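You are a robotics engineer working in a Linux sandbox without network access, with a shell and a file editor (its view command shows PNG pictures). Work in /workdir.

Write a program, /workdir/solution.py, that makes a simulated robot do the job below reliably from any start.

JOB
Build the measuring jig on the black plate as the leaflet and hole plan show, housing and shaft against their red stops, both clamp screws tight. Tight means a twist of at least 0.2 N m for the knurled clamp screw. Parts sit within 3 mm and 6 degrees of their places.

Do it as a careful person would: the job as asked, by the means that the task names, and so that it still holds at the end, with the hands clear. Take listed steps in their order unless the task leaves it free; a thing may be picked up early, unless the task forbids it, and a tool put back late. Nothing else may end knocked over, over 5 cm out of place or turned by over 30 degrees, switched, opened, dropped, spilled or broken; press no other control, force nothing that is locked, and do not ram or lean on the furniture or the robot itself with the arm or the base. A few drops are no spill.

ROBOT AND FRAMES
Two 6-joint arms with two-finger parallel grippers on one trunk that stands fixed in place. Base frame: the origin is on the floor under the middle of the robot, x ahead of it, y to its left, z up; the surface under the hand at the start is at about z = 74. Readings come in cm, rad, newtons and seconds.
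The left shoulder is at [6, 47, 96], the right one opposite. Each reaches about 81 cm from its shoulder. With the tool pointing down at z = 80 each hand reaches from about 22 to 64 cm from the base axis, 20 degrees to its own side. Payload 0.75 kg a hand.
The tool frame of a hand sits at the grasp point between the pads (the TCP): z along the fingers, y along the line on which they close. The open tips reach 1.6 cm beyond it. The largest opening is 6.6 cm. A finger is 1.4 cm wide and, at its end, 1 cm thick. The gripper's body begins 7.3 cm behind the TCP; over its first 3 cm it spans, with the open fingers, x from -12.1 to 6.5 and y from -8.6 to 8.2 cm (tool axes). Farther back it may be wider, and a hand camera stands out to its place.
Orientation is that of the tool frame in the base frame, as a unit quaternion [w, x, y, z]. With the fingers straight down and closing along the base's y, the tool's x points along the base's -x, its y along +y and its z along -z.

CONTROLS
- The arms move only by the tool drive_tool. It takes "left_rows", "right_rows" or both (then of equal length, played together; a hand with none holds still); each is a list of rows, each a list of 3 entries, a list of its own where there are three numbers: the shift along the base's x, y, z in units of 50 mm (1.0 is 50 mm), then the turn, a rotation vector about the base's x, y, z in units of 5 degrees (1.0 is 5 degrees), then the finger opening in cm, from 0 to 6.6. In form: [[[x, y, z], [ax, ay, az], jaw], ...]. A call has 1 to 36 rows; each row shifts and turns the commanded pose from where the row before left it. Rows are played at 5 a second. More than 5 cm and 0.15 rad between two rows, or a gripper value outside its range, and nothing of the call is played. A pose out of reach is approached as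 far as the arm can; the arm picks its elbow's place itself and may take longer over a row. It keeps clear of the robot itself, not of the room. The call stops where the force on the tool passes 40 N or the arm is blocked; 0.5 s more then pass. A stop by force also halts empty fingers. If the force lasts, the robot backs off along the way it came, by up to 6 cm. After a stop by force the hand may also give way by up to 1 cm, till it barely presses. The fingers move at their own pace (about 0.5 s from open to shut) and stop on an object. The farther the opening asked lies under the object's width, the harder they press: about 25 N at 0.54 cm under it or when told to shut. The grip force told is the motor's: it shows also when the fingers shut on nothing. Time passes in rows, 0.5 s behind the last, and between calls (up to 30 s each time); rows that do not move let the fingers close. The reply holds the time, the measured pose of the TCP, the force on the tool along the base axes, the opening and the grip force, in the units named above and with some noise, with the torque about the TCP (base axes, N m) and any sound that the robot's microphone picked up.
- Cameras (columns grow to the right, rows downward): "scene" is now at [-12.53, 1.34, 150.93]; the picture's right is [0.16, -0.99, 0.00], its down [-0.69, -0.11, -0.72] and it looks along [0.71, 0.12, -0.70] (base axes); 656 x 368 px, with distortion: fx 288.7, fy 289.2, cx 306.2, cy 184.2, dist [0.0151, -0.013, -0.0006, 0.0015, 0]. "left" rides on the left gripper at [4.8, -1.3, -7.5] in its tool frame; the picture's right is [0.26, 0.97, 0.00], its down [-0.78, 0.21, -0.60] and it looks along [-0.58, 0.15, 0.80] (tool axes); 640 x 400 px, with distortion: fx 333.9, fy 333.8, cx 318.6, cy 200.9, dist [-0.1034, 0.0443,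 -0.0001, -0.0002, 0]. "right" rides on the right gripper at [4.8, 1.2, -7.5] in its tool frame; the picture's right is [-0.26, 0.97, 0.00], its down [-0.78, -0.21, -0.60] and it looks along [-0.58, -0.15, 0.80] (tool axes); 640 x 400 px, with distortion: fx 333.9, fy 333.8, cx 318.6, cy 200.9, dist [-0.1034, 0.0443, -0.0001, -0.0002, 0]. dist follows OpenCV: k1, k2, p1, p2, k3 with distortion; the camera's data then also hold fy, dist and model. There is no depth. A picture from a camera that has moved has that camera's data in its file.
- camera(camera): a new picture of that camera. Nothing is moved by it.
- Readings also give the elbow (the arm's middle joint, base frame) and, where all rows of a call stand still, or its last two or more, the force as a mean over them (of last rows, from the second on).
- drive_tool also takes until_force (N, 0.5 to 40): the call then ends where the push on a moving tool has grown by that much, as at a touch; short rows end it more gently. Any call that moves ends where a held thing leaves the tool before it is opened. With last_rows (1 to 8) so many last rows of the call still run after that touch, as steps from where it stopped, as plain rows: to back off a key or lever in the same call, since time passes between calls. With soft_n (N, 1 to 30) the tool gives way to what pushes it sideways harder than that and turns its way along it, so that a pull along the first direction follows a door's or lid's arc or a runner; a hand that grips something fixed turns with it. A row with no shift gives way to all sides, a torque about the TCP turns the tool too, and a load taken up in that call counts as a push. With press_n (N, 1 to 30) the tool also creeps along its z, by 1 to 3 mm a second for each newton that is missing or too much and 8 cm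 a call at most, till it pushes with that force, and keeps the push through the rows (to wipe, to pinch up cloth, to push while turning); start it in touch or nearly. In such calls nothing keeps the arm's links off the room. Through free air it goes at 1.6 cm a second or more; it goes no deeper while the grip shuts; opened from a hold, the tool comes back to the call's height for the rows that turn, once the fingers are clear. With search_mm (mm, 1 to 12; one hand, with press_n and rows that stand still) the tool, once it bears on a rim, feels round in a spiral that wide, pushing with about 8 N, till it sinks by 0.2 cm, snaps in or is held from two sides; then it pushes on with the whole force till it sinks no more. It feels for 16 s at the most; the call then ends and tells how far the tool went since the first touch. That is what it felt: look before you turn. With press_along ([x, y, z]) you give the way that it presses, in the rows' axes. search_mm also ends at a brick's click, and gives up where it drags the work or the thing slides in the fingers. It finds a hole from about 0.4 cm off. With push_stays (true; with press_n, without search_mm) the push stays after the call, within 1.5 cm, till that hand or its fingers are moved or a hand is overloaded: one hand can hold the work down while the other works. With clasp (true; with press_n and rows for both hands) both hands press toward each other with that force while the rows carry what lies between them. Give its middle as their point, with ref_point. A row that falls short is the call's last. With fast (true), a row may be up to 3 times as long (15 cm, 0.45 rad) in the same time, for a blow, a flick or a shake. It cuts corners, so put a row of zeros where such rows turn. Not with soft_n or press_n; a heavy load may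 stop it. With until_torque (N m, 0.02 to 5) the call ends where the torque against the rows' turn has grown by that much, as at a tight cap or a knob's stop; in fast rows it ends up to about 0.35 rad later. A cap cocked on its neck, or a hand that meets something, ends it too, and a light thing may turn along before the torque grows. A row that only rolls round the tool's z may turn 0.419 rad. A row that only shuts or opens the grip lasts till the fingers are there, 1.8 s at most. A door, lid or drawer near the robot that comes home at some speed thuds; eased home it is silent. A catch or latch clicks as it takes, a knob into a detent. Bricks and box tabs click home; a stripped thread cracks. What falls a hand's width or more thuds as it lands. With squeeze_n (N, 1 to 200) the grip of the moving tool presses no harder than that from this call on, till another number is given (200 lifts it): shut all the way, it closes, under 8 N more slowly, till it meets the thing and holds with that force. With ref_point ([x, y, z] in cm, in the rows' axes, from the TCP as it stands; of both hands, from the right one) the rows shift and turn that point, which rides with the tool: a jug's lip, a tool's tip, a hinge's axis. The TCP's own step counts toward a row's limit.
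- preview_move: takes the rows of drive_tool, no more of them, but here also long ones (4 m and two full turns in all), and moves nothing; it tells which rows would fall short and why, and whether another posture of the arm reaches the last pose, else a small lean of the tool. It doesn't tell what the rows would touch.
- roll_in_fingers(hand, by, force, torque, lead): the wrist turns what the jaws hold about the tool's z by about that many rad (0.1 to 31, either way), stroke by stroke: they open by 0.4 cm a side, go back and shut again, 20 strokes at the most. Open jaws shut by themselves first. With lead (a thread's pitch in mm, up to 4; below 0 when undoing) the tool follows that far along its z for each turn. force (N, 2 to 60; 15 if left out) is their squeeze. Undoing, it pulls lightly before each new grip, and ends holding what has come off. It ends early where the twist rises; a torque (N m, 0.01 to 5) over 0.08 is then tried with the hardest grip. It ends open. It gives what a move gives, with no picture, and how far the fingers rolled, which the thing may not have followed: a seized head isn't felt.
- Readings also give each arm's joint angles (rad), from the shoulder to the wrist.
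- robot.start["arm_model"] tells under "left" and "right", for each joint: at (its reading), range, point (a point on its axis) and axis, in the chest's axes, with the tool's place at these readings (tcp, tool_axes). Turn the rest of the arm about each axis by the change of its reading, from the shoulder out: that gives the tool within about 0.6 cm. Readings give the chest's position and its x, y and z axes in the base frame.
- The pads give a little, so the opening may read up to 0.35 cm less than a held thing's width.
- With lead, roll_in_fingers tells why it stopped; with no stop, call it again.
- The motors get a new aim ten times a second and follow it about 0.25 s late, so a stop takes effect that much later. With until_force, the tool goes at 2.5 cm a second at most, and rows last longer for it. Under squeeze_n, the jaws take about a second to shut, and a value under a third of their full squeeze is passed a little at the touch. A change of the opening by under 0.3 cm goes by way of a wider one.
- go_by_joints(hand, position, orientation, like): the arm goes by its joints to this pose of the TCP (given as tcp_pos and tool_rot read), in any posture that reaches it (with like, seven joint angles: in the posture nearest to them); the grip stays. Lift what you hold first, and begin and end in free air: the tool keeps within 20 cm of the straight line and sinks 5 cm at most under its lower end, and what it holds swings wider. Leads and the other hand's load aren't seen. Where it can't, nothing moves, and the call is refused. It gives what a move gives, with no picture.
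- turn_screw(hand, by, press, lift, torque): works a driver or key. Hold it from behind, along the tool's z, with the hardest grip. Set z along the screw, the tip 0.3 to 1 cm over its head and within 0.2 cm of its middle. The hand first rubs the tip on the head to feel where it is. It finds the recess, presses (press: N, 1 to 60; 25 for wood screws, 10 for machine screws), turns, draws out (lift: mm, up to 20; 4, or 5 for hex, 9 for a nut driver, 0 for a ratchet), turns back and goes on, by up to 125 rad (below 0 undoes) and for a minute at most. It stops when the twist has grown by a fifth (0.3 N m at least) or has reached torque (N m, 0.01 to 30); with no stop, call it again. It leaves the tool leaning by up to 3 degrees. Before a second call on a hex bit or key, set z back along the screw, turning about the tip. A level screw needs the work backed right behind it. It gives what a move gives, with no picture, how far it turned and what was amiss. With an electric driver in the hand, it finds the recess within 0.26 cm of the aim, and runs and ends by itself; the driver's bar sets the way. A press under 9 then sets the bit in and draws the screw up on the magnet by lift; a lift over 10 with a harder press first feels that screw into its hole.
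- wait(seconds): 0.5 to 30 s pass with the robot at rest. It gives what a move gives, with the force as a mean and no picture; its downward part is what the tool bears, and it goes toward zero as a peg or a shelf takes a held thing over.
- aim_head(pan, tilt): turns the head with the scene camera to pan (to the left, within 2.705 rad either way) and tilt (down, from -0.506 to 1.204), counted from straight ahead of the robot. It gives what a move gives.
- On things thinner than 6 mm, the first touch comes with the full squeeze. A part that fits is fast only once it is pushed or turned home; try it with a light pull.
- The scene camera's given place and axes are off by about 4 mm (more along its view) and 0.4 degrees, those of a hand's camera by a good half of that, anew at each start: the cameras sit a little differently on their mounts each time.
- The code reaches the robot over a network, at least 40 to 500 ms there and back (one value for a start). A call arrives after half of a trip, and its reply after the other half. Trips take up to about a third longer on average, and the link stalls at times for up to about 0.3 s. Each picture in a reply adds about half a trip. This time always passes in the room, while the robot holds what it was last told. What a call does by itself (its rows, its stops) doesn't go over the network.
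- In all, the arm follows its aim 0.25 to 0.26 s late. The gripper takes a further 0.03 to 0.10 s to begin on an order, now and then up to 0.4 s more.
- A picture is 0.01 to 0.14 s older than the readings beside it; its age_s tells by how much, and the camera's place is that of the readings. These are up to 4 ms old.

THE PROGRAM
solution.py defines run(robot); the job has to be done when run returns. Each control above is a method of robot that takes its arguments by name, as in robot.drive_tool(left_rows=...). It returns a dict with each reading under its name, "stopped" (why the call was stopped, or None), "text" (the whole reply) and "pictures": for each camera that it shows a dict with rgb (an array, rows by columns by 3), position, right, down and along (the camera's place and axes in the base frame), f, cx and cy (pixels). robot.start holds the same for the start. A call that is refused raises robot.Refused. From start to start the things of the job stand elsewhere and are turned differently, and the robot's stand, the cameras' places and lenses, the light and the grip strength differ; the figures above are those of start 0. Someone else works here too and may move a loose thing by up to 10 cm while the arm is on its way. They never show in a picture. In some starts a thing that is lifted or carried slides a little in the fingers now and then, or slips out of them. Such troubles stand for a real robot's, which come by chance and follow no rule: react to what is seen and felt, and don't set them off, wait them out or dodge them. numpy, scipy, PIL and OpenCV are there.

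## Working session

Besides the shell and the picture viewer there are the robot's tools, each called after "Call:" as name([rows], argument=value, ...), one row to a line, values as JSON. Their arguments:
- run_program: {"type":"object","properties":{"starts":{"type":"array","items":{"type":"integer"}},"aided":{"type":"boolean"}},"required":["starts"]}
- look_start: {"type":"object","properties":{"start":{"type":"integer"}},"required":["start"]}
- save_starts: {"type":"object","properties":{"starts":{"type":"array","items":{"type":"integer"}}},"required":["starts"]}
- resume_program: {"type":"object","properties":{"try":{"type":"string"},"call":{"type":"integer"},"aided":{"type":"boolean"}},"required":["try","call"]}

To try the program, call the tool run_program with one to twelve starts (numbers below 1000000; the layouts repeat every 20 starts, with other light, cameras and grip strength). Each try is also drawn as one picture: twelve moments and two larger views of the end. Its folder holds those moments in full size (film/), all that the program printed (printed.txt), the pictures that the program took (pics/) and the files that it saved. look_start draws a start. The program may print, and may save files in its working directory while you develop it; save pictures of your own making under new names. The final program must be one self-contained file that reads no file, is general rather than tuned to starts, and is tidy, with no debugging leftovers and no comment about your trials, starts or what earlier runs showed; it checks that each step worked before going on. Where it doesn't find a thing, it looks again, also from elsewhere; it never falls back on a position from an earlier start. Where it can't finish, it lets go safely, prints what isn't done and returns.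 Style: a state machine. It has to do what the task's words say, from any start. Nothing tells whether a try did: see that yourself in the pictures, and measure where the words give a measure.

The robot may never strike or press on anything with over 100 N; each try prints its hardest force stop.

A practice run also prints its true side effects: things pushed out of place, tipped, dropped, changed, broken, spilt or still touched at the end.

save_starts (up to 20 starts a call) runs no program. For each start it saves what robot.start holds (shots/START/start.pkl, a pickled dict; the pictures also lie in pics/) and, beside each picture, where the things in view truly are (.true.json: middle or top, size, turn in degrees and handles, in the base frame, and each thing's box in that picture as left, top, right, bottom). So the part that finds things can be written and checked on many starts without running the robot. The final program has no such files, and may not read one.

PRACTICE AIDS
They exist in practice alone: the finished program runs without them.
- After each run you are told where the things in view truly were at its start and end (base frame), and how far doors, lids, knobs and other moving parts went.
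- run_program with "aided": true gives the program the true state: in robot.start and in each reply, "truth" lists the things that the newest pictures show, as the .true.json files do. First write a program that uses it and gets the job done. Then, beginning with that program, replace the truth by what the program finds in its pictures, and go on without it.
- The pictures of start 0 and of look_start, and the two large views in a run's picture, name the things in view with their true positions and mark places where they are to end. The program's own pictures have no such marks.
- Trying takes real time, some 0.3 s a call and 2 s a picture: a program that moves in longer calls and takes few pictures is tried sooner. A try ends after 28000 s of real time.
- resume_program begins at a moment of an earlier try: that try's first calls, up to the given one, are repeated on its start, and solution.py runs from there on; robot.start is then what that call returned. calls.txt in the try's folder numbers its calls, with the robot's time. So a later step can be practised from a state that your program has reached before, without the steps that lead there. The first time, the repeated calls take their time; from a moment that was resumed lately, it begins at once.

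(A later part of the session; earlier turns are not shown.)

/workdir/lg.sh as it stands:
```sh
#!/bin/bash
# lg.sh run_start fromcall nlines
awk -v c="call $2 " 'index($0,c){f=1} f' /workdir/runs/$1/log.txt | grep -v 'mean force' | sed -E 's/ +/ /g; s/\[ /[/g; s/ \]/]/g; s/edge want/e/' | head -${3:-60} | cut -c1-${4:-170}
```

Call:
run_program(starts=[0,1,5,8,11,14,16,18], aided=true)

```text
start 0: the program ran to its end; ended at 2237 s after 1202 calls; force stops 0; side effects: none; picture: runs/016_start0/film.png
truly, at the start (base frame, cm): blue rest post middle [29.5, 18.0, 75.6], turned -150.0 degrees; blue rest post middle [34.1, 18.3, 75.6], turned 170.0 degrees; blue rest post middle [32.1, 22.2, 75.6], turned 133.0 degrees; red stop pin middle [37.6, 35.0, 77.7], turned -90.0 degrees; red stop pin middle [43.2, 29.6, 77.7], turned -82.0 degrees; red stop pin middle [48.8, 40.4, 77.7], turned -74.0 degrees; red stop pin middle [54.4, 35.0, 77.7], turned -66.0 degrees; green heel post middle [34.0, 3.1, 76.5], turned -118.0 degrees; green heel post middle [40.2, 22.7, 76.5], turned 110.0 degrees; steel vee block middle [55.0, 50.3, 76.1], turned 138.0 degrees; steel vee block middle [62.9, 25.6, 76.1], turned -178.0 degrees; white reference ball middle [31.1, 12.5, 77.3], turned -119.0 degrees; aluminium bearing housing middle [40.8, -23.1, 75.4], turned -153.0 degrees; brass shaft middle [49.9, -38.1, 75.2], turned -57.0 degrees; yellow clamp strap middle [33.0, -35.6, 74.5], turned -77.0 degrees; yellow clamp strap middle [52.5, -14.1, 74.5], turned 19.0 degrees
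truly, at the end (base frame, cm): blue rest post middle [46.0, 8.0, 76.4], turned -7.0 degrees; red stop pin middle [52.0, -7.0, 77.6], turned 81.0 degrees; red stop pin middle [52.0, 5.0, 77.6], turned 104.0 degrees; red stop pin middle [52.0, 11.0, 77.6], turned 101.0 degrees; red stop pin middle [46.0, 14.0, 77.6], turned 153.0 degrees; green heel post middle [49.0, -1.0, 77.3], turned -168.0 degrees; green heel post middle [40.0, 8.0, 77.3], turned -99.0 degrees; steel vee block middle [49.0, -7.0, 76.9], turned -90.0 degrees; steel vee block middle [43.0, -7.0, 76.9], turned 90.0 degrees; white reference ball middle [40.0, 17.0, 78.1], turned -5.0 degrees; aluminium bearing housing middle [48.1, 8.0, 79.4], turned -90.0 degrees; brass shaft middle [46.4, -7.0, 79.0], turned 90.0 degrees; yellow clamp strap middle [49.0, 2.0, 79.7], turned -91.0 degrees; yellow clamp strap middle [43.0, 8.0, 79.7], turned 180.0 degrees; knurled clamp screw middle [43.0, 8.0, 78.8], turned -34.0 degrees; knurled clamp screw middle [49.0, 2.0, 78.8], turned -36.0 degrees
Setback: the housing is not well seated at the rests
Setback: the left arm was stopped: stopped in row 10 (left hand): the held thing left the tool; the commanded pose is now the measured one
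The jig is built.

start 1: the program ran to its end; ended at 2094 s after 1146 calls; force stops 0; side effects: none; picture: runs/016_start1/film.png
truly, at the start (base frame, cm): blue rest post middle [60.6, 19.9, 75.6], turned 148.0 degrees; blue rest post middle [59.6, 26.8, 75.6], turned -171.0 degrees; blue rest post middle [31.5, 16.8, 75.6], turned -78.0 degrees; red stop pin middle [37.6, 35.0, 77.7], turned -90.0 degrees; red stop pin middle [43.2, 29.6, 77.7], turned -82.0 degrees; red stop pin middle [48.8, 40.4, 77.7], turned -74.0 degrees; red stop pin middle [54.4, 35.0, 77.7], turned -66.0 degrees; green heel post middle [28.6, 23.7, 76.5], turned -26.0 degrees; green heel post middle [34.8, 49.9, 76.5], turned 123.0 degrees; steel vee block middle [32.1, 13.0, 76.1], turned 17.0 degrees; steel vee block middle [58.4, 2.5, 75.4], turned -145.0 degrees; white reference ball middle [31.8, 39.7, 77.3], turned -37.0 degrees; aluminium bearing housing middle [33.8, -19.3, 75.4], turned -73.0 degrees; brass shaft middle [38.0, -34.5, 75.2], turned 119.0 degrees; yellow clamp strap middle [32.6, 5.9, 74.5], turned 140.0 degrees; yellow clamp strap middle [59.2, 7.9, 74.5], turned -117.0 degrees
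truly, at the end (base frame, cm): blue rest post middle [46.0, 8.0, 76.4], turned 137.0 degrees; red stop pin middle [52.0, 5.0, 77.6], turned 89.0 degrees; red stop pin middle [52.0, -7.0, 77.6], turned 93.0 degrees; red stop pin middle [46.0, 14.1, 77.6], turned -75.0 degrees; red stop pin middle [52.1, 11.0, 77.6], turned -23.0 degrees; green heel post middle [40.0, 8.0, 77.3], turned -38.0 degrees; green heel post middle [49.0, -1.0, 77.3], turned -168.0 degrees; steel vee block middle [49.0, -7.0, 76.9], turned -90.0 degrees; steel vee block middle [43.0, -7.0, 76.9], turned -90.0 degrees; white reference ball middle [40.0, 17.0, 78.1], turned -133.0 degrees; aluminium bearing housing middle [48.2, 8.1, 79.4], turned -91.0 degrees; brass shaft middle [46.4, -7.0, 79.0], turned -90.0 degrees; yellow clamp strap middle [49.0, 2.0, 79.7], turned -91.0 degrees; yellow clamp strap middle [43.0, 8.0, 79.7], turned -179.0 degrees; knurled clamp screw middle [43.0, 8.0, 78.8], turned -123.0 degrees; knurled clamp screw middle [49.0, 2.0, 78.8], turned -13.0 degrees
Setback: the left arm was stopped: stopped in row 8 (left hand): the arm was blocked; the commanded pose is now the measured one
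The jig is built.

start 5: the program ran to its end; ended at 3576 s after 1870 calls; force stops 0; side effects: none; picture: runs/016_start5/film.png
truly, at the start (base frame, cm): blue rest post middle [28.2, 18.5, 74.9], turned -104.0 degrees; blue rest post middle [57.7, 49.2, 75.6], turned 118.0 degrees; blue rest post middle [52.6, 27.9, 75.6], turned 179.0 degrees; red stop pin middle [32.6, 40.0, 77.7], turned -90.0 degrees; red stop pin middle [38.2, 34.6, 77.7], turned -82.0 degrees; red stop pin middle [43.8, 45.4, 77.7], turned -74.0 degrees; red stop pin middle [49.4, 40.0, 77.7], turned -66.0 degrees; green heel post middle [24.9, 23.3, 74.8], turned 49.0 degrees; green heel post middle [54.7, 6.9, 76.5], turned -75.0 degrees; steel vee block middle [34.7, 51.3, 76.1], turned 66.0 degrees; steel vee block middle [23.5, 31.6, 76.1], turned 84.0 degrees; white reference ball middle [46.9, 49.4, 77.3], turned 98.0 degrees; aluminium bearing housing middle [38.2, -16.6, 75.4], turned 12.0 degrees; brass shaft middle [46.3, -34.4, 75.2], turned 163.0 degrees; yellow clamp strap middle [27.0, -33.6, 74.5], turned -12.0 degrees; yellow clamp strap middle [26.7, 5.2, 74.5], turned 18.0 degrees
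truly, at the end (base frame, cm): red stop pin middle [47.1, -2.0, 77.6], turned 103.0 degrees; red stop pin middle [47.0, 10.0, 77.6], turned 129.0 degrees; red stop pin middle [41.0, 19.0, 77.6], turned 105.0 degrees; green heel post middle [35.0, 13.0, 77.3], turned 22.0 degrees; green heel post middle [44.0, 4.0, 77.3], turned -102.0 degrees; steel vee block middle [38.0, -2.0, 76.9], turned -90.0 degrees; white reference ball middle [35.0, 22.0, 78.1], turned 121.0 degrees; aluminium bearing housing middle [43.1, 13.1, 79.4], turned -90.0 degrees; brass shaft middle [41.5, -2.0, 79.0], turned 90.0 degrees; yellow clamp strap middle [38.0, 12.9, 79.7], turned 178.0 degrees; yellow clamp strap middle [44.0, 7.0, 79.7], turned -89.0 degrees; knurled clamp screw middle [55.6, 1.0, 74.9], turned 47.0 degrees; knurled clamp screw middle [44.0, 7.0, 78.8], turned -129.0 degrees; hole plan middle [77.4, -13.4, 87.3], turned -96.0 degrees; leaflet middle [75.3, 36.3, 87.3], turned -76.0 degrees
Setback: the shaft is not well seated at the vees
Setback: the shaft is not well seated at the vees
Setback: the shaft is not well seated at the vees
Setback: the shaft is not well seated at the vees
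The stop pin has to be put right.
Setback: the shaft is not well seated at the vees
The stop pin has to be put right.
Setback: the shaft is not well seated at the vees
Setback: the shaft is not well seated at the vees
Setback: the shaft is not well seated at the vees
Setback: the shaft is not well seated at the vees
Setback: the shaft is not well seated at the vees
The stop pin has to be put right.
Setback: the shaft is not well seated at the vees
Setback: the shaft is not well seated at the vees
Setback: the shaft is not well seated at the vees
Setback: the shaft is not well seated at the vees
The stop pin has to be put right.
Setback: the shaft is not where it was
Setback: the shaft is not well seated at the vees
Setback: the shaft is not well seated at the vees
The stop pin has to be put right.
Setback: the shaft is not well seated at the vees
The stop pin has to be put right.
time limit

start 8: the program ran to its end; ended at 3558 s after 1087 calls; force stops 1, the hardest at 40 N; side effects: none; picture: runs/016_start8/film.png
truly, at the start (base frame, cm): blue rest post middle [62.7, 28.0, 75.6], turned 132.0 degrees; blue rest post middle [31.1, 43.7, 75.6], turned 9.0 degrees; blue rest post middle [29.7, 12.3, 75.6], turned 79.0 degrees; red stop pin middle [37.6, 35.0, 77.7], turned -90.0 degrees; red stop pin middle [43.2, 29.6, 77.7], turned -82.0 degrees; red stop pin middle [48.8, 40.4, 77.7], turned -74.0 degrees; red stop pin middle [54.4, 35.0, 77.7], turned -66.0 degrees; green heel post middle [58.2, 44.2, 76.5], turned -116.0 degrees; green heel post middle [30.9, 16.7, 76.5], turned -98.0 degrees; steel vee block middle [48.9, 20.7, 76.7], turned -151.0 degrees; steel vee block middle [58.0, 18.8, 76.1], turned 121.0 degrees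; white reference ball middle [32.1, 28.9, 77.3], turned -94.0 degrees; aluminium bearing housing middle [43.7, -22.4, 75.4], turned 116.0 degrees; brass shaft middle [55.8, -33.4, 75.2], turned 40.0 degrees; yellow clamp strap middle [63.1, 13.4, 74.5], turned 94.0 degrees; yellow clamp strap middle [32.3, -10.1, 74.5], turned 139.0 degrees
truly, at the end (base frame, cm): blue rest post middle [49.0, 5.0, 76.4], turned 106.0 degrees; blue rest post middle [49.0, 11.0, 76.4], turned -57.0 degrees; red stop pin middle [37.6, 35.0, 77.7], turned -90.0 degrees; red stop pin middle [43.2, 29.6, 77.7], turned -82.0 degrees; red stop pin middle [48.8, 40.4, 77.7], turned -74.0 degrees; red stop pin middle [54.4, 35.0, 77.7], turned -66.0 degrees; green heel post middle [40.0, 5.0, 77.3], turned -38.0 degrees; green heel post middle [30.9, 16.7, 76.5], turned -98.0 degrees; steel vee block middle [48.9, 20.7, 76.7], turned -151.0 degrees; steel vee block middle [59.2, 19.0, 74.7], turned 117.0 degrees; white reference ball middle [32.1, 28.9, 77.3], turned -94.0 degrees; aluminium bearing housing middle [43.7, -22.4, 75.4], turned 116.0 degrees; brass shaft middle [55.8, -33.4, 75.2], turned 40.0 degrees; yellow clamp strap middle [63.2, 13.2, 74.5], turned 93.0 degrees; yellow clamp strap middle [32.3, -10.1, 74.5], turned 139.0 degrees; knurled clamp screw middle [65.5, -17.1, 74.9], turned 5.0 degrees
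Setback: the rest post is not where it was
Setback: no way to bring a rest post to C4
Setback: no way to bring a rest post to C4
Setback: no way to bring a rest post to C4
Setback: no way to bring a rest post to C4
Setback: the left arm was stopped: stopped in row 2 (left hand): the force on the tool passed its limit at 40 N (the readings are from after the stop); the commanded pose is now the measured one
Setback: not found: rest post
Setback: not found: rest post
Setback: not found: rest post
Setback: not found: rest post
Not done: rest post at C4; stop pin at A3; stop pin at A5; stop pin at A9; stop pin at C2; heel post at B7; heel post at E4; reference ball at E1; vee block at B9; vee block at D9; shaft at the vees; housing at the rests; strap at B6; strap at D4; clamp screw at B6; clamp screw at D4

start 11: the program ran to its end; ended at 2210 s after 1210 calls; force stops 0; side effects: none; picture: runs/016_start11/film.png
truly, at the start (base frame, cm): blue rest post middle [54.4, 36.3, 75.6], turned -65.0 degrees; blue rest post middle [58.9, 45.2, 75.6], turned 167.0 degrees; blue rest post middle [24.4, 58.3, 75.6], turned -69.0 degrees; red stop pin middle [32.6, 50.0, 77.7], turned -90.0 degrees; red stop pin middle [38.2, 44.6, 77.7], turned -82.0 degrees; red stop pin middle [43.8, 55.4, 77.7], turned -74.0 degrees; red stop pin middle [49.4, 50.0, 77.7], turned -66.0 degrees; green heel post middle [50.1, 29.9, 76.5], turned 31.0 degrees; green heel post middle [29.1, 20.9, 76.5], turned -7.0 degrees; steel vee block middle [28.9, 53.1, 76.1], turned -59.0 degrees; steel vee block middle [56.3, 23.7, 76.1], turned 79.0 degrees; white reference ball middle [24.1, 30.3, 77.3], turned 69.0 degrees; aluminium bearing housing middle [32.5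, -11.4, 75.4], turned -2.0 degrees; brass shaft middle [51.1, -24.9, 75.2], turned -81.0 degrees; yellow clamp strap middle [25.3, -0.7, 74.5], turned -71.0 degrees; yellow clamp strap middle [43.9, -3.7, 74.5], turned -20.0 degrees
truly, at the end (base frame, cm): red stop pin middle [41.0, 29.2, 77.6], turned -124.0 degrees; red stop pin middle [47.2, 26.0, 77.6], turned -146.0 degrees; red stop pin middle [47.2, 20.0, 77.6], turned 12.0 degrees; green heel post middle [35.0, 23.0, 77.3], turned 85.0 degrees; green heel post middle [44.0, 14.0, 77.3], turned 73.0 degrees; steel vee block middle [44.0, 8.0, 76.9], turned 90.0 degrees; steel vee block middle [38.0, 8.0, 76.9], turned -90.0 degrees; white reference ball middle [35.0, 32.0, 78.1], turned 13.0 degrees; aluminium bearing housing middle [43.3, 23.2, 79.4], turned -90.0 degrees; brass shaft middle [41.4, 8.0, 79.0], turned 90.0 degrees; yellow clamp strap middle [25.3, -0.7, 74.5], turned -71.0 degrees; yellow clamp strap middle [43.9, -3.7, 74.5], turned -20.0 degrees; knurled clamp screw middle [56.4, 2.3, 74.9], turned 56.0 degrees; knurled clamp screw middle [53.1, -16.9, 74.9], turned 53.0 degrees; leaflet middle [72.1, 47.8, 87.3], turned -88.0 degrees
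Setback: the vee block does not go in at B9
Setback: the shaft is not well seated at the vees
Setback: the housing is not well seated at the rests
Setback: the housing is not well seated at the rests
Setback: the housing is not well seated at the rests
Setback: the housing is not well seated at the rests
Setback: the housing is not well seated at the rests
Setback: the housing is not well seated at the rests
Setback: the housing is not well seated at the rests
The stop pin has to be put right.
Setback: the housing is not well seated at the rests
Setback: the housing is not well seated at the rests
Setback: the housing is not well seated at the rests
Setback: the housing is not well seated at the rests
Setback: the housing is not well seated at the rests
Setback: the housing is not well seated at the rests
Setback: the housing is not well seated at the rests
Setback: the housing is not well seated at the rests
Setback: the housing is not well seated at the rests
Setback: the housing is not well seated at the rests
Not done: housing at the rests; strap at B6; strap at D4; clamp screw at B6; clamp screw at D4

start 14: the program ran to its end; ended at 2707 s after 1293 calls; force stops 0; side effects: none; picture: runs/016_start14/film.png
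truly, at the start (base frame, cm): blue rest post middle [35.6, 19.3, 75.6], turned -36.0 degrees; blue rest post middle [30.6, 33.1, 75.6], turned 168.0 degrees; blue rest post middle [28.9, 25.9, 75.6], turned 6.0 degrees; red stop pin middle [37.6, 35.0, 77.7], turned -90.0 degrees; red stop pin middle [43.2, 29.6, 77.7], turned -82.0 degrees; red stop pin middle [48.8, 40.4, 77.7], turned -74.0 degrees; red stop pin middle [54.4, 35.0, 77.7], turned -66.0 degrees; green heel post middle [47.5, 20.8, 77.1], turned -126.0 degrees; green heel post middle [29.6, 5.3, 76.5], turned 79.0 degrees; steel vee block middle [63.1, 35.2, 76.1], turned 82.0 degrees; steel vee block middle [61.4, 25.5, 76.1], turned -21.0 degrees; white reference ball middle [48.1, 53.7, 77.3], turned 124.0 degrees; aluminium bearing housing middle [37.5, -24.3, 75.4], turned 76.0 degrees; brass shaft middle [62.0, -35.7, 75.2], turned 159.0 degrees; yellow clamp strap middle [50.3, -19.8, 74.5], turned -145.0 degrees; yellow clamp strap middle [58.2, 1.1, 74.5], turned -78.0 degrees
truly, at the end (base frame, cm): blue rest post middle [46.0, 8.0, 76.4], turned 31.0 degrees; red stop pin middle [52.1, -7.0, 77.6], turned 96.0 degrees; red stop pin middle [46.0, 14.1, 77.6], turned -124.0 degrees; red stop pin middle [52.1, 11.0, 77.6], turned -62.0 degrees; red stop pin middle [52.1, 5.0, 77.6], turned 36.0 degrees; green heel post middle [40.0, 8.0, 77.3], turned -75.0 degrees; green heel post middle [49.0, -1.0, 77.3], turned 79.0 degrees; steel vee block middle [49.0, -7.0, 76.9], turned -90.0 degrees; steel vee block middle [43.0, -7.0, 76.9], turned -90.0 degrees; white reference ball middle [40.0, 17.0, 78.1], turned -49.0 degrees; aluminium bearing housing middle [48.2, 8.2, 79.4],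 turned -90.0 degrees; brass shaft middle [46.5, -7.0, 79.0], turned 90.0 degrees; yellow clamp strap middle [49.0, 2.0, 79.7], turned -91.0 degrees; yellow clamp strap middle [43.0, 8.0, 79.7], turned 179.0 degrees; knurled clamp screw middle [43.0, 8.0, 78.8], turned 77.0 degrees; knurled clamp screw middle [49.0, 2.0, 78.8], turned -158.0 degrees
Setback: the rest post is not where it was
Setback: the shaft is not well seated at the vees
Setback: no way to bring a clamp screw to B6
Setback: the clamp screw is not where it was
The jig is built.

start 16: the program ran to its end; ended at 3203 s after 1797 calls; force stops 0; side effects: none; picture: runs/016_start16/film.png
truly, at the start (base frame, cm): blue rest post middle [53.4, 36.9, 75.6], turned 141.0 degrees; blue rest post middle [48.8, 13.0, 75.6], turned 77.0 degrees; blue rest post middle [39.8, 47.2, 75.6], turned -53.0 degrees; red stop pin middle [27.6, 35.0, 77.7], turned -90.0 degrees; red stop pin middle [33.2, 29.6, 77.7], turned -82.0 degrees; red stop pin middle [38.8, 40.4, 77.7], turned -74.0 degrees; red stop pin middle [44.4, 35.0, 77.7], turned -66.0 degrees; green heel post middle [24.8, 12.0, 76.5], turned -98.0 degrees; green heel post middle [23.6, 16.5, 76.5], turned -83.0 degrees; steel vee block middle [52.3, 19.8, 76.1], turned -85.0 degrees; steel vee block middle [21.7, 34.9, 76.1], turned -150.0 degrees; white reference ball middle [23.5, 49.0, 77.3], turned 102.0 degrees; aluminium bearing housing middle [23.7, -27.9, 75.4], turned -54.0 degrees; brass shaft middle [42.9, -43.6, 75.2], turned -56.0 degrees; yellow clamp strap middle [55.1, -12.2, 74.5], turned 131.0 degrees; yellow clamp strap middle [35.7, -18.6, 74.5], turned -131.0 degrees
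truly, at the end (base frame, cm): blue rest post middle [36.0, 8.0, 76.4], turned 31.0 degrees; red stop pin middle [36.0, 14.0, 77.6], turned 124.0 degrees; red stop pin middle [42.1, 5.0, 77.6], turned 79.0 degrees; green heel post middle [30.0, 8.0, 77.3], turned -102.0 degrees; green heel post middle [39.0, -1.0, 77.3], turned 57.0 degrees; steel vee block middle [39.0, -7.0, 76.9], turned -90.0 degrees; steel vee block middle [33.0, -7.0, 76.9], turned -90.0 degrees; white reference ball middle [30.0, 17.0, 78.1], turned -7.0 degrees; aluminium bearing housing middle [38.3, 8.0, 79.4], turned -90.0 degrees; brass shaft middle [36.3, -7.0, 79.0], turned -90.0 degrees; yellow clamp strap middle [33.0, 8.0, 79.7], turned 179.0 degrees; yellow clamp strap middle [38.9, 2.0, 79.7], turned -89.0 degrees; knurled clamp screw middle [33.0, 8.0, 78.8], turned 118.0 degrees; knurled clamp screw middle [39.0, 2.0, 78.8], turned -5.0 degrees; leaflet middle [70.3, 34.0, 87.3], turned -98.0 degrees
Setback: the rest post is not where it was
Setback: the right arm was stopped: stopped in row 2 (right hand): the held thing left the tool; the commanded pose is now the measured one
Setback: the shaft is not well seated at the vees
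Setback: the housing is not well seated at the rests
Setback: the housing is not well seated at the rests
Setback: the housing is not well seated at the rests
The stop pin has to be put right.
Setback: the housing is not where it was
Setback: the housing is not well seated at the rests
Setback: the housing is not well seated at the rests
Setback: the housing is not well seated at the rests
The stop pin has to be put right.
Setback: the housing is not well seated at the rests
Setback: the housing is not well seated at the rests
Setback: the housing is not well seated at the rests
Setback: the housing is not well seated at the rests
Setback: the housing is not well seated at the rests
The stop pin has to be put right.
Setback: the left arm was stopped: stopped in row 3 (left hand): the held thing left the tool; the commanded pose is now the measured one
time limit

start 18: the program ran to its end; ended at 1741 s after 941 calls; force stops 0; side effects: none; picture: runs/016_start18/film.png
truly, at the start (base frame, cm): blue rest post middle [60.4, 29.4, 74.9], turned 92.0 degrees; blue rest post middle [51.6, 25.6, 75.3], turned -125.0 degrees; blue rest post middle [63.0, 18.1, 75.6], turned -120.0 degrees; red stop pin middle [37.6, 35.0, 77.7], turned -90.0 degrees; red stop pin middle [43.2, 29.6, 77.7], turned -82.0 degrees; red stop pin middle [48.8, 40.4, 77.7], turned -74.0 degrees; red stop pin middle [54.4, 35.0, 77.7], turned -66.0 degrees; green heel post middle [62.0, 8.9, 76.5], turned 114.0 degrees; green heel post middle [36.2, 23.0, 76.5], turned 66.0 degrees; steel vee block middle [47.2, 24.8, 75.6], turned 91.0 degrees; steel vee block middle [64.2, 45.4, 76.1], turned -22.0 degrees; white reference ball middle [31.8, 14.3, 77.3],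 turned -49.0 degrees; aluminium bearing housing middle [32.4, -22.2, 75.4], turned 100.0 degrees; brass shaft middle [52.7, -40.5, 75.2], turned 111.0 degrees; yellow clamp strap middle [31.9, -9.0, 74.5], turned 22.0 degrees; yellow clamp strap middle [44.7, -28.1, 74.5], turned 19.0 degrees
truly, at the end (base frame, cm): blue rest post middle [49.0, 5.0, 76.4], turned -89.0 degrees; blue rest post middle [46.0, 8.0, 76.4], turned -136.0 degrees; blue rest post middle [49.0, 11.0, 76.4], turned -107.0 degrees; red stop pin middle [52.0, -7.0, 77.6], turned 76.0 degrees; red stop pin middle [52.0, 5.0, 77.6], turned 137.0 degrees; red stop pin middle [46.0, 14.0, 77.6], turned 167.0 degrees; red stop pin middle [52.0, 11.0, 77.6], turned 56.0 degrees; green heel post middle [40.0, 8.0, 77.3], turned 17.0 degrees; green heel post middle [49.0, -1.0, 77.3], turned 160.0 degrees; steel vee block middle [43.0, -7.0, 76.9], turned -90.0 degrees; steel vee block middle [49.0, -7.0, 76.9], turned -90.0 degrees; white reference ball middle [40.0, 17.0, 78.1], turned -80.0 degrees; aluminium bearing housing middle [32.4, -22.2, 75.4], turned 100.0 degrees; brass shaft middle [46.2, -7.0, 79.0], turned -90.0 degrees; yellow clamp strap middle [31.9, -9.0, 74.5], turned 22.0 degrees; yellow clamp strap middle [44.7, -28.1, 74.5], turned 19.0 degrees
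Setback: the rest post has shifted
Setback: the left arm was stopped: out of reach
Setback: the shaft is not well seated at the vees
Setback: the shaft is not well seated at the vees
Setback: the shaft is not well seated at the vees
Setback: the shaft is not well seated at the vees
Setback: the shaft is not well seated at the vees
Setback: the shaft is not well seated at the vees
Setback: the shaft is not well seated at the vees
Setback: the shaft is not well seated at the vees
Setback: the shaft is not well seated at the vees
Setback: the shaft is not well seated at the vees
Not done: shaft at the vees; housing at the rests; strap at B6; strap at D4; clamp screw at B6; clamp screw at D4
```

```bash
cd /workdir; for s in 0 1 5 11 14 16 18; do echo "== $s"; grep -E 'fetch\].*(shaft|housing)|shove\]|pushed|laid.*|confirm.*\] \[.*[0-9]|truth.*' runs/016_start$s/log.txt | sed -E 's/ +/ /g; s/\[ /[/g; s/ \]/]/g' | awk '/shaft|housing/{f=1} f' | grep -vE 'call [0-9]+ pic.*(strap|screw)' | head -14 | cut -c1-150; done
```

```text
== 0
[fetch] call 511 pic 89 sim 896 real 1229 cpu 102 shaft [4.07 -43.01 -0.83] > the vees right cost 1.2 lean 0d w2.4
 truth [3.9 -43.1 -0.8] yaw -57.0 tilt 34 est-true [1.85 1.22 -1.23]
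 laid -0.09 [-0.32 -0.32 -0.88 0.43 -0.51 0.15]
 pushed [-0.99]
 confirm 0.90 21.4 [0.65 0.11 -0.07 0. -0.25 -0.16] [-0.66]
 truth [0.4 -12. 3.] yaw 90.0 tilt 33 est-true [0.35 0.11 -0.07]
[fetch] call 540 pic 95 sim 942 real 1290 cpu 104 housing [-5.11 -28.06 -0.56] > the rests right cost 3.7 lean 40d w3.5
 truth [-5.2 -28.1 -0.6] yaw -153.0 tilt 0 est-true [0.32 1. -0.18]
 laid -0.03 [-1.91 -0.66 -0.28 0.9 -0.38 0.18]
 pushed [-0.49 -0.9 -0.77]
 confirm 0.91 27.5 [-1.49 1.99 -0.07 0.13 0.3 1.29] [1.78 0.42 -1.34]
 truth [2. 3.2 3.4] yaw -89.0 tilt 0 est-true [-0.18 -0.2 -0.17]
[shove] call 578 pic 104 sim 1003 real 1370 cpu 108 housing [1.98 3.18 3.38] > the rests left cost 0.2 lean 11d w3.5
 pushed [-1.02 -0.94 -1.01]
== 1
[fetch] call 606 pic 100 sim 1060 real 1419 cpu 121 shaft [-7.86 -39.43 -0.94] > the vees right cost 0.6 lean 11d w2.4
 truth [-8. -39.5 -0.8] yaw 119.0 tilt 11 est-true [1.02 0.43 -1.38]
 laid -0.08 [-0.86 -0.03 -0.81 0.41 -0.34 0.15]
 pushed [-0.89]
 confirm 0.91 22.3 [0.88 -0.23 -0.11 0. -0.21 -0.21] [-0.89]
 truth [0.4 -12. 3.] yaw -90.0 tilt 11 est-true [0.58 -0.23 -0.11]
[fetch] call 637 pic 106 sim 1105 real 1481 cpu 123 housing [-12.07 -24.22 -0.61] > the rests left cost 3.6 lean 39c w3.5
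 truth [-12.2 -24.3 -0.6] yaw -73.0 tilt 0 est-true [0.62 -1.42 -0.32]
 truth [-12.2 -24.3 -0.6] yaw -73.0 tilt 0 est-true [0.62 -1.42 -0.32]
 laid 0.09 [0.99 -0.9 0.8 -1.12 -0.83 0.76]
[fetch] call 679 pic 114 sim 1181 real 1568 cpu 127 housing [-14.75 -14.11 -0.66] > the rests left cost 0.8 lean 22c w3.5
 truth [-14.8 -13.9 -0.6] yaw -89.0 tilt 0 est-true [0.64 -0.09 -0.26]
 laid 0.05 [-1.73 -2.92 0.54 -0.17 -0.05 -0.01]
 pushed [-0.62 -0.82 -0.36]
== 5
[fetch] call 493 pic 92 sim 921 real 1265 cpu 108 shaft [5.33 -44.48 -0.87] > the vees right cost 0.6 lean 11d w2.4
 truth [5.3 -44.4 -0.8] yaw 163.0 tilt 0 est-true [-0.35 -0.44 -1.82]
 laid -0.09 [-0.39 0.27 -0.88 -0.34 0.18 -0.11]
 pushed [-0.25]
 confirm 0.91 23.0 [2.64 -0.23 -0.11 0. -0.22 -0.05] [-2.64]
 truth [0.6 -12. 3.] yaw -90.0 tilt 14 est-true [0.11 -0.18 -1.12]
[shove] call 535 pic 101 sim 1001 real 1363 cpu 112 shaft [0.61 -12.02 2.89] > the vees right cost 0.3 lean 11d w2.4
 pushed [-0.42]
 confirm 0.92 23.6 [2.83 0.09 -0.1 0. -0.09 0.02] [-2.83]
 truth [0.6 -12. 3.] yaw -90.0 tilt 14 est-true [0.15 0.2 -1.52]
[shove] call 564 pic 109 sim 1058 real 1433 cpu 116 shaft [0.61 -11.98 2.85] > the vees right cost 0.3 lean 11d w2.4
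 pushed [-0.97]
 confirm 0.91 24.1 [2.59 -0.14 -0.09 0. -0.12 -0.41] [-2.6]
 truth [0.6 -12. 3.] yaw -90.0 tilt 11 est-true [-0.24 -0.01 -1.32]
== 11
[fetch] call 572 pic 100 sim 1021 real 1416 cpu 112 shaft [10.06 -44.91 -0.86] > the vees right cost 2.4 lean 12d w2.4
 truth [10.1 -44.9 -0.8] yaw -81.0 tilt 0 est-true [-0.04 -0.18 -2.17]
 laid -0.04 [-1.83 1.85 -0.42 1.44 -0.73 0.02]
 pushed [-0.92]
 confirm 0.91 22.3 [-0.81 0.29 -0.03 -0. -0.19 -0.28] [0.81]
 truth [0.2 -12. 3.] yaw 90.0 tilt 6 est-true [0.75 0.36 -0.24]
[shove] call 617 pic 109 sim 1106 real 1518 cpu 116 shaft [0.28 -11.96 2.98] > the vees left cost 0.1 lean 0c w2.4
 pushed [-0.51]
 confirm 0.93 21.2 [-0.18 0.18 -0.04 -0. 0.13 0.37] [0.18]
 truth [0.4 -12. 3.] yaw 90.0 tilt 7 est-true [-0.48 0.18 -0.04]
[fetch] call 645 pic 117 sim 1161 real 1578 cpu 119 housing [-8.47 -31.45 -0.59] > the rests left cost 0.7 lean 23c w3.5
 truth [-8.5 -31.4 -0.6] yaw -2.0 tilt 0 est-true [0.09 -0.98 -0.17]
 laid 0.05 [-0.23 -2.81 0.53 0.28 0.37 -0.22]
 pushed [-0.33 -0.34 -0.72]
== 14
[fetch] call 597 pic 104 sim 1193 real 1543 cpu 125 shaft [16.15 -40.68 -0.8] > the vees right cost 0.7 lean 12d w2.4
 truth [16. -40.7 -0.8] yaw 159.0 tilt 0 est-true [0.75 0.25 -2.48]
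 laid -0.09 [-1.11 0.44 -0.91 0.12 -0.09 -0.]
 pushed [-0.74]
 confirm 0.89 23.4 [2.24 -0.17 -0.13 0. -0.17 0.06] [-2.24]
 truth [0.6 -12. 3.] yaw 90.0 tilt 11 est-true [-0.62 -0.08 -1.84]
[shove] call 643 pic 113 sim 1286 real 1653 cpu 129 shaft [0.54 -12.01 2.82] > the vees right cost 0.3 lean 11d w2.4
 pushed [-1.1]
 confirm 0.91 23.1 [1.78 0.1 -0.1 -0. -0.15 -0.34] [-1.78]
 truth [0.5 -12. 3.] yaw 90.0 tilt 10 est-true [0.48 0.1 -0.1]
[fetch] call 670 pic 121 sim 1342 real 1719 cpu 133 housing [-8.43 -29.32 -0.65] > the rests right cost 3.5 lean 39d w3.5
 truth [-8.5 -29.3 -0.6] yaw 76.0 tilt 0 est-true [0.47 0.22 -0.93]
 laid -0.06 [-0.89 -1.24 -0.56 0.83 -0.84 0.11]
 pushed [-0.39 -0.12 -0.83]
== 16
[fetch] call 559 pic 98 sim 970 real 1330 cpu 114 shaft [6.88 -48.63 -0.98] > the vees right cost 0.5 lean 0c w2.4
 truth [6.9 -48.6 -0.8] yaw -56.0 tilt 0 est-true [-0.02 0.18 -2.38]
 truth [6.9 -48.6 -0.8] yaw -56.0 tilt 0 est-true [-0.02 0.18 -2.38]
[fetch] call 591 pic 106 sim 1030 real 1400 cpu 118 shaft [11.33 -48.12 -1.03] > the vees right cost 0.5 lean 0c w2.4
 truth [11.4 -48.1 -0.8] yaw 122.0 tilt 126 est-true [-0.54 0.22 -2.33]
 laid -0.09 [-1.4 0.83 -0.87 0.69 -0.51 0.03]
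 pushed [-0.36]
 confirm 0.89 21.2 [-0.53 0.17 -0.1 0. -0.32 -0.07] [0.52]
 truth [0.3 -12. 3.] yaw -90.0 tilt 124 est-true [-0.45 0.3 -1.41]
[shove] call 629 pic 115 sim 1095 real 1482 cpu 122 shaft [0.25 -11.97 2.86] > the vees right cost 0.1 lean 0d w2.4
 pushed [-1.24]
 confirm 0.90 21.2 [-0.1 0.18 -0.09 0. -0.31 -0.11] [0.09]
 truth [0.3 -12. 3.] yaw -90.0 tilt 124 est-true [0.6 0.18 -0.09]
[fetch] call 655 pic 123 sim 1142 real 1540 cpu 126 housing [-12.4 -32.97 -0.77] > the rests right cost 2.2 lean 23d w3.5
== 18
[fetch] call 631 pic 109 sim 1145 real 1537 cpu 122 shaft [6.66 -45.48 -0.81] > the vees right cost 0.5 lean 11d w2.4
 truth [6.7 -45.5 -0.8] yaw 111.0 tilt 0 est-true [-0.2 0.24 -1.2]
 laid -0.08 [-0.77 -0.62 -0.83 0.05 -0.3 0.12]
 pushed [-0.56]
 confirm 0.94 23.1 [-0.97 -0.39 -0.06 -0. -0.17 0.01] [0.96]
 truth [0.2 -12. 3.] yaw -90.0 tilt 7 est-true [0.6 -0.35 -0.38]
[shove] call 674 pic 118 sim 1220 real 1626 cpu 126 shaft [0.26 -12.03 2.96] > the vees right cost 0.3 lean 11d w2.4
 pushed [-0.62]
 confirm 0.93 22.3 [-1.71 -0.3 -0.04 0. -0.21 0.03] [1.7]
 truth [0.1 -12. 3.] yaw -90.0 tilt 11 est-true [0.82 -0.27 -0.42]
[shove] call 703 pic 126 sim 1277 real 1695 cpu 129 shaft [0.18 -12.03 2.96] > the vees right cost 0.3 lean 11d w2.4
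 pushed [-0.59]
 confirm 0.92 22.4 [-1.37 0.06 -0.05 0. -0.24 -0.03] [1.36]
 truth [0.2 -12. 3.] yaw -90.0 tilt 11 est-true [0.11 0.14 -0.58]
```

```bash
cd /workdir; ./lg.sh 016_start11 645 130 150
```

```text
[choose] call 645 pic 117 sim 1161 real 1578 cpu 119 
[fetch] call 645 pic 117 sim 1161 real 1578 cpu 119 housing [-8.47 -31.45 -0.59] > the rests left cost 0.7 lean 23c w3.5
 locate ['0.87', '0.91', '0.91'] [-0.02 -0.27 -0.36 0.37 -0.15 -0.23] [-9.75 -30.54 -2.03]
 locate ['0.86', '0.89', '0.89'] [-0.05 -0.05 -0. 0.02 -0.01 0.05] [-9.75 -30.55 -2.03]
 e [-0.44 -0.07 -3.28] left [0.91 0.72 0.42 0.34 -0.12 0.05] F [-2.7, 2.2, 3.1] dq [-0.68 -2.06 2.14 11.18 -0.52 -9.21] True 0.0
 e [0.91 0.72 0.42] left [-0.52 -0.22 0.62 0.18 -0.14 0.03] F [1.2, -3.2, -1.5] dq [-1.73 -1.02 2.18 3.35 -2.77 -3.17] True 0.0
 locate ['0.85', '0.89', '0.89'] [-0.1 -0.04 0.13 0.07 0.03 0.09] [-9.76 -30.55 -2.02]
 grip [-1.94 -0. -0.35 -0. 0.21 -0.] 3.53 3.5
 e [-0.02 0.04 7.93] left [0.62 -1.68 4.99 -0.56 -0.12 -0.12] F [4.7, -9.4, -8.0] dq [1.16 -8.77 2.17 -6.04 -2.37 7.] False 0.0
 e [0.62 -1.68 4.99] left [0.61 -1.68 4.69 -0.56 -0.11 -0.12] F [3.1, -7.0, -7.3] dq [0.35 -7.4 0.01 -2.57 -0.69 3.01] False 0.0
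 e [0.61 -1.68 4.69] left [0.35 -1.57 4.41 -0.4 -0.11 -0.1] F [2.8, -6.9, -6.3] dq [-0.45 -5.96 -2.63 -0.07 2.87 0.27] False 0.0
 e [0.35 -1.57 4.41] left [0.57 -2.41 4.11 -0.7 -0.29 -0.1] F [-0.5, 1.6, -7.2] dq [-0.74 -7.54 3.86 -1.52 -9.74 2.35] False 0.0
 e [0.57 -2.41 4.11] left [0.52 -2.05 3.5 -0.63 -0.2 -0.12] F [2.5, -4.6, -6.3] dq [-0.1 -4.87 -0.4 -2.71 -3.91 3.39] False 0.0
 e [0.52 -2.05 3.5] left [0.49 -1.8 3.02 -0.55 -0.27 -0.1] F [2.8, -4.6, -5.5] dq [-0.91 -4.61 0.57 0.88 -4.86 0.33] False 0.0
 truth [-8.5 -31.4 -0.6] yaw -2.0 tilt 0 est-true [0.09 -0.98 -0.17]
[put] call 662 pic 120 sim 1186 real 1607 cpu 120 lean 23c
 trim 4 [0.09 0.21 -0.14 0.02 0.03 -0.07]
 in hand 0.81 0.81 31.9 [-0.09 -0.1 -0.33 -0. 0.25 -0.01] 3.53
 trim 6 [-0.02 0.3 -0.03 -0.02 0. 0.06]
 in hand 0.74 0.74 31.4 [0.16 0.15 -0.56 0.19 -1.92 -0.44] 3.53
 e [0.91 1.59 -4.2] left [1.3 -0.37 0.19 -0.4 -1.08 0.47] F [-6.0, 2.5, 1.2] dq [0.68 2.12 -5.26 -0.47 1.11 -4.37] False 0.0
 e [1.3 -0.37 -3.] left [-0.1 0.12 -1.67 -0.32 -0.85 0.34] F [-7.6, 3.7, 3.1] dq [-0.05 2.19 2.07 0.06 -4.68 -1.31] False 0.0
 e [-0.1 0.12 -3.] left [-1.36 0.68 -2.44 -0.17 -0.49 0.08] F [-4.2, 1.6, 3.2] dq [-0.7 6.92 -1.96 1.87 4.11 0.31] False 0.0
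 e [-1.36 0.68 -5.] left [-1.77 0.81 -4.82 -0.28 -0.37 0.22] F [-11.2, 4.3, 5.8] dq [0.6 10.15 1.62 -1.35 -1.92 1.6] False 0.0
 laid 0.05 [-0.23 -2.81 0.53 0.28 0.37 -0.22]
 e [0.88 3.56 0.] left [0.29 1.68 -0.13 -0.24 -0.38 0.44] F [3.6, -3.9, -3.4] dq [3.74 0.4 -0.42 0.15 3.03 -2.73] False 0.0
 e [0.43 2.52 -0.13] left [0.48 1.94 -0.16 -0.34 -0.51 0.46] F [1.9, -3.5, -2.5] dq [4.87 -1.15 1.83 -0.7 0.57 -0.01] False 0.0
 e [0.58 2.07 -0.16] left [1.57 0.61 -0.91 -0.58 -0.89 0.26] F [-4.1, -0.3, -4.1] dq [3.29 0.52 0.29 -1.29 -5.33 3.94] False 0.0
 e [2.11 -0.06 -0.91] left [1.29 0.29 -0.56 -0.4 -0.76 -0.] F [-5.9, 1.5, -2.2] dq [1.12 -0.26 -0.41 1.3 -3.74 3.58] False 0.0
 pushed [-0.33 -0.34 -0.72]
 trim 10 [-0.04 -0.3 -0.21 -0.02 0.02 -0.01]
 confirm 0.92 30.0 [1.69 1.77 0.01 0.25 -0.13 -0.45] [-1.79 -1.31 -1.99]
 locate ['0.90', '0.93', '0.93'] [1.34 1.02 -1.57 -0.38 -0.77 -0.28] [3.16 4.48 1.97]
SETBACK the housing is not well seated at the rests
 truth [2.3 3.2 3.4] yaw -90.0 tilt 0 est-true [-0.49 -0.18 -0.29]
[recover] call 680 pic 123 sim 1213 real 1651 cpu 121 
[choose] call 680 pic 123 sim 1213 real 1651 cpu 121 
[inspect] call 680 pic 123 sim 1213 real 1651 cpu 121 
 trim 19 [-0.27 0.24 -0.2 -0. 0.02 0.1]
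 trim 18 [0.93 -0.96 0.54 -0.06 -0.07 0.05]
 trim 15 [0.06 0.04 -0.08 -0.07 0.01 0.01]
 inspect stop pin A5 False 0.83 23.0 [-0.26 0.12 0.44 0.28 3.01 -0.] []
 inspect stop pin C2 False 0.83 19.4 [0.06 -0.23 1.31 -2.89 -0.17 0.] []
 inspect stop pin A3 False 0.80 22.9 [-0.25 0.08 0.52 0.45 2.7 0.] []
 inspect stop pin A9 False 0.88 25.8 [0.05 -0.07 -0.03 -0.01 -0.04 -0.] []
 inspect rest post B3 True 0.00 0.0 [0. 0. 0. 0. 0. 0.] []
 inspect rest post B5 True 0.00 0.0 [0. 0. 0. 0. 0. -0.] []
 inspect rest post C4 True 1.00 2.1 [0.01 0.01 0.23 0. -0. -0.] []
 inspect heel post E4 False 0.87 30.6 [0.04 0.01 -0.34 0.05 0.04 0.] []
 inspect heel post B7 False 0.93 32.8 [0.1 -0.05 0.07 0.09 -0.1 -0.] []
 inspect shaft the vees False 0.87 65.0 [-0.08 -0.07 -0.16 -0. 0.01 0.4] [0.08]
 inspect vee block D9 True 0.80 25.6 [0.01 -0.05 0.06 0.42 -0.13 0.86] []
 inspect vee block B9 True 0.77 29.4 [0.03 0.09 0.23 0.02 0. 0.73] []
 inspect reference ball E1 False 0.73 31.7 [0.05 0.1 0.09 -0.04 0.24 -0.] []
[choose] call 691 pic 126 sim 1242 real 1683 cpu 123 
[shove] call 691 pic 126 sim 1242 real 1684 cpu 123 housing [2.25 3.18 3.37] > the rests left cost 0.1 lean 0d w3.5
 locate ['0.85', '0.91', '0.91'] [0.56 -0.12 0.44 -0.01 0.05 0.26] [3.21 4.47 2.02]
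 locate ['0.87', '0.92', '0.92'] [-0.21 -0.11 -0.25 0.02 -0.02 0.02] [3.19 4.45 1.99]
 e [-0.09 1. -3.86] left [0.68 0.29 0.82 -0.13 -0.27 -0.04] F [-3.2, 1.7, 2.0] dq [0.74 -0.79 -1.96 1.63 2.2 -0.34] True 0.0
 locate ['0.88', '0.91', '0.91'] [-0.08 -0.03 -0.1 0.03 -0.01 0.] [3.18 4.45 1.98]
 grip [-1.61 0. -0.85 -0. -0.03 -0.] 3.58 3.5
 trim 7 [0.08 0.39 0.17 0.02 0. -0.02]
 in hand 0.86 0.86 30.5 [-0.43 0.08 -0.14 0.13 0.12 -0.35] 3.58
 e [-1.05 -1.4 0.] left [0.6 0.22 -0.47 -0.26 -0.15 -0.26] F [-1.2, -0.2, -1.9] dq [1.77 3.11 -3.68 -1.51 2.4 6.7] False 0.0
 e [0.89 0.33 -0.47] left [0.03 0.89 -0.23 -0.04 -0.1 -0.12] F [1.2, -2.3, -0.1] dq [0.69 -1.6 1.89 2.58 -0.29 0.17] False 0.0
 e [-0.26 1.23 -0.23] left [0.13 0.95 -0.25 -0.15 -0.13 0.1] F [0.4, -1.4, -0.9] dq [2.33 0.42 -0.67 -0.73 2.43 0.59] False 0.0
 pushed [-0.68 -0.57 -0.28]
 trim 12 [-0.03 -0.26 -0.23 0.01 0.04 -0.04]
 confirm 0.88 32.6 [2.03 1.83 0.06 0.1 -0.04 0.02] [-2.01 -2.04 -1.8]
 locate ['0.87', '0.91', '0.91'] [1.45 1.62 -0.2 -0.14 -0.12 0.11] [3.21 4.49 2.01]
SETBACK the housing is not well seated at the rests
 truth [2.3 3.2 3.4] yaw -90.0 tilt 0 est-true [0.08 -0.13 0.11]
[recover] call 708 pic 131 sim 1267 real 1722 cpu 125 
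[choose] call 708 pic 131 sim 1267 real 1722 cpu 125 
[inspect] call 708 pic 131 sim 1267 real 1722 cpu 125 
 trim 19 [-0.03 0.48 -0.52 -0.01 0.03 0.14]
 trim 19 [1.12 -0.91 0.12 -0.07 -0.06 -0.01]
 trim 19 [-0.24 -0.07 0.51 -0.03 -0.11 0.04]
 inspect stop pin A5 False 0.75 20.9 [-0.15 0.07 0.78 -0.35 2.4 0.] []
 inspect stop pin C2 False 0.87 21.1 [0.09 -0.1 0.59 -3.12 -0.5 -0.] []
 inspect stop pin A3 False 0.72 19.3 [-0.14 0.04 1.2 -0.19 2.27 0.] []
 inspect stop pin A9 False 0.93 28.0 [0.06 -0.06 0. -0.09 -0.03 0.] []
 inspect rest post B3 True 0.00 0.0 [0. 0. 0. 0. 0. 0.] []
 inspect rest post B5 True 0.00 0.0 [0. 0. 0. 0. 0. -0.] []
 inspect rest post C4 True 0.99 3.8 [-0.01 0.04 0.26 -0.02 0. -0.] []
 inspect heel post E4 False 0.91 29.6 [0.07 -0.09 -0.27 -0.04 0.05 0.] []
 inspect heel post B7 False 0.92 33.7 [0.08 -0.11 0.11 -0.06 0.07 -0.] []
 inspect shaft the vees False 0.85 65.6 [0.35 -0.3 -0.15 -0. 0.02 0.44] [-0.35]
 inspect vee block D9 True 0.78 27.9 [0.09 -0.11 0.19 0.01 -0.2 1.12] []
 inspect vee block B9 True 0.75 28.1 [0.04 0. 0.06 -0.56 0.03 1.11] []
 inspect reference ball E1 False 0.83 15.9 [0.04 0.13 -0.31 0. 0.1 0.] []
[choose] call 719 pic 134 sim 1293 real 1749 cpu 126 
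[shove] call 719 pic 134 sim 1293 real 1750 cpu 127 housing [2.31 3.19 3.41] > the rests left cost 0.1 lean 0c w3.5
 locate ['0.88', '0.93', '0.93'] [-0.22 -0.11 0.09 -0. 0. 0.08] [3.19 4.48 2.02]
 locate ['0.89', '0.94', '0.94'] [0.06 -0.08 -0.26 0.03 -0.02 0.02] [3.19 4.47 1.99]
 e [-0.22 0.92 -4.54] left [-0.73 -0.03 -0.63 0.07 -0.13 -0.05] F [-0.9, 1.1, 3.2] dq [-1.87 2.01 -1.06 2.52 3.47 -2.31] True 0.0
 locate ['0.89', '0.93', '0.93'] [0.01 -0.1 -0.07 0.03 -0. -0.03] [3.19 4.46 1.99]
 grip [-2.75 0. 0.47 -0. 0.05 0.] 3.56 3.5
 trim 7 [-0.05 0.32 0.13 0.04 0. -0.03]
 in hand 0.87 0.87 30.6 [-0.2 0.05 -0.16 0.06 0.01 -0.13] 3.56
 e [-1.07 -1.33 0.] left [0.56 0.27 -0.3 -0.12 0.01 -0.26] F [2.3, -0.6, -0.2] dq [1.43 3.44 -4.99 -0.57 4.67 5.63] False 0.0
 e [0.85 0.41 -0.3] left [0.47 0.99 -0.08 -0.01 0.02 0.22] F [3.6, -3.4, 1.7] dq [1.86 -1.36 1.55 1.45 -1.26 -3.73] False 0.0
 e [0.42 1.35 -0.08] left [0.9 0.85 -0.18 0.02 -0.09 0.11] F [-2.2, 0.0, -3.4] dq [2.02 1.03 -1.49 1.6 0.35 -0.74] False 0.0
 e [1.12 0.77 -0.18] left [0.73 0.95 -0.35 0.13 -0.07 0.11] F [-4.2, 0.5, -1.5] dq [1.41 0.05 0.65 3.06 -1.8 -2.26] False 0.0
 pushed [-0.51 -0.4 -0.29]
 trim 12 [0.19 -0.09 -0.21 -0.02 0.05 -0.01]
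 confirm 0.89 33.6 [2.08 1.9 0.09 0.11 -0.14 -0.] [-2.06 -2.06 -1.88]
 locate ['0.87', '0.92', '0.92'] [1.63 1.72 -0.22 0.13 -0.08 0.15] [3.21 4.49 2.01]
SETBACK the housing is not well seated at the rests
 truth [2.3 3.2 3.4] yaw -90.0 tilt 0 est-true [0.1 -0.07 0.1]
[recover] call 737 pic 139 sim 1320 real 1788 cpu 129 
[choose] call 737 pic 139 sim 1320 real 1788 cpu 129 
[inspect] call 737 pic 139 sim 1320 real 1788 cpu 129 
 trim 13 [-0.09 0.1 -0.33 -0.04 -0.06 0.01]
 trim 18 [0.11 -0.04 0.01 0.15 0.04 0.14]
 trim 21 [-0.35 0.3 0.09 -0.02 0.03 -0.1]
 inspect stop pin A5 False 0.63 13.4 [-0.08 -0.07 -2.5 -1.15 1.23 -0.] []
 inspect stop pin C2 False 0.75 23.6 [0.03 0. 0.77 -2.34 0.1 0.] []
 inspect stop pin A3 False 0.77 21.5 [-0.36 0.08 0.59 -0.19 3.54 0.] []
 inspect stop pin A9 False 0.92 27.7 [0.06 -0.07 0.03 -0.13 0.02 -0.] []
 inspect rest post B3 True 0.00 0.0 [0. 0. 0. 0. 0. 0.] []
 inspect rest post B5 True 0.00 0.0 [0. 0. 0. 0. 0. -0.] []
 inspect rest post C4 True 1.00 2.9 [-0.01 0.03 0.35 0.01 0. -0.] []
 inspect heel post E4 False 0.90 33.2 [0.07 -0.06 0.15 0.1 -0.11 -0.] []
 inspect heel post B7 False 0.89 31.2 [-0.03 -0.07 0.06 0.08 0.4 0.] []
 inspect shaft the vees False 0.83 67.7 [0.33 -0.28 -0.12 -0. -0. 0.42] [-0.33]
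 inspect vee block D9 True 0.74 32.1 [0.05 -0.11 -0.11 -0.25 -0.13 0.] []
 inspect vee block B9 True 0.76 27.4 [0.07 0.02 -0.09 -0.54 -0.18 0.83] []
 inspect reference ball E1 False 0.84 24.3 [0.21 0.07 -0.31 -0.07 -0.22 0.] []
[choose] call 747 pic 142 sim 1344 real 1811 cpu 130 
```

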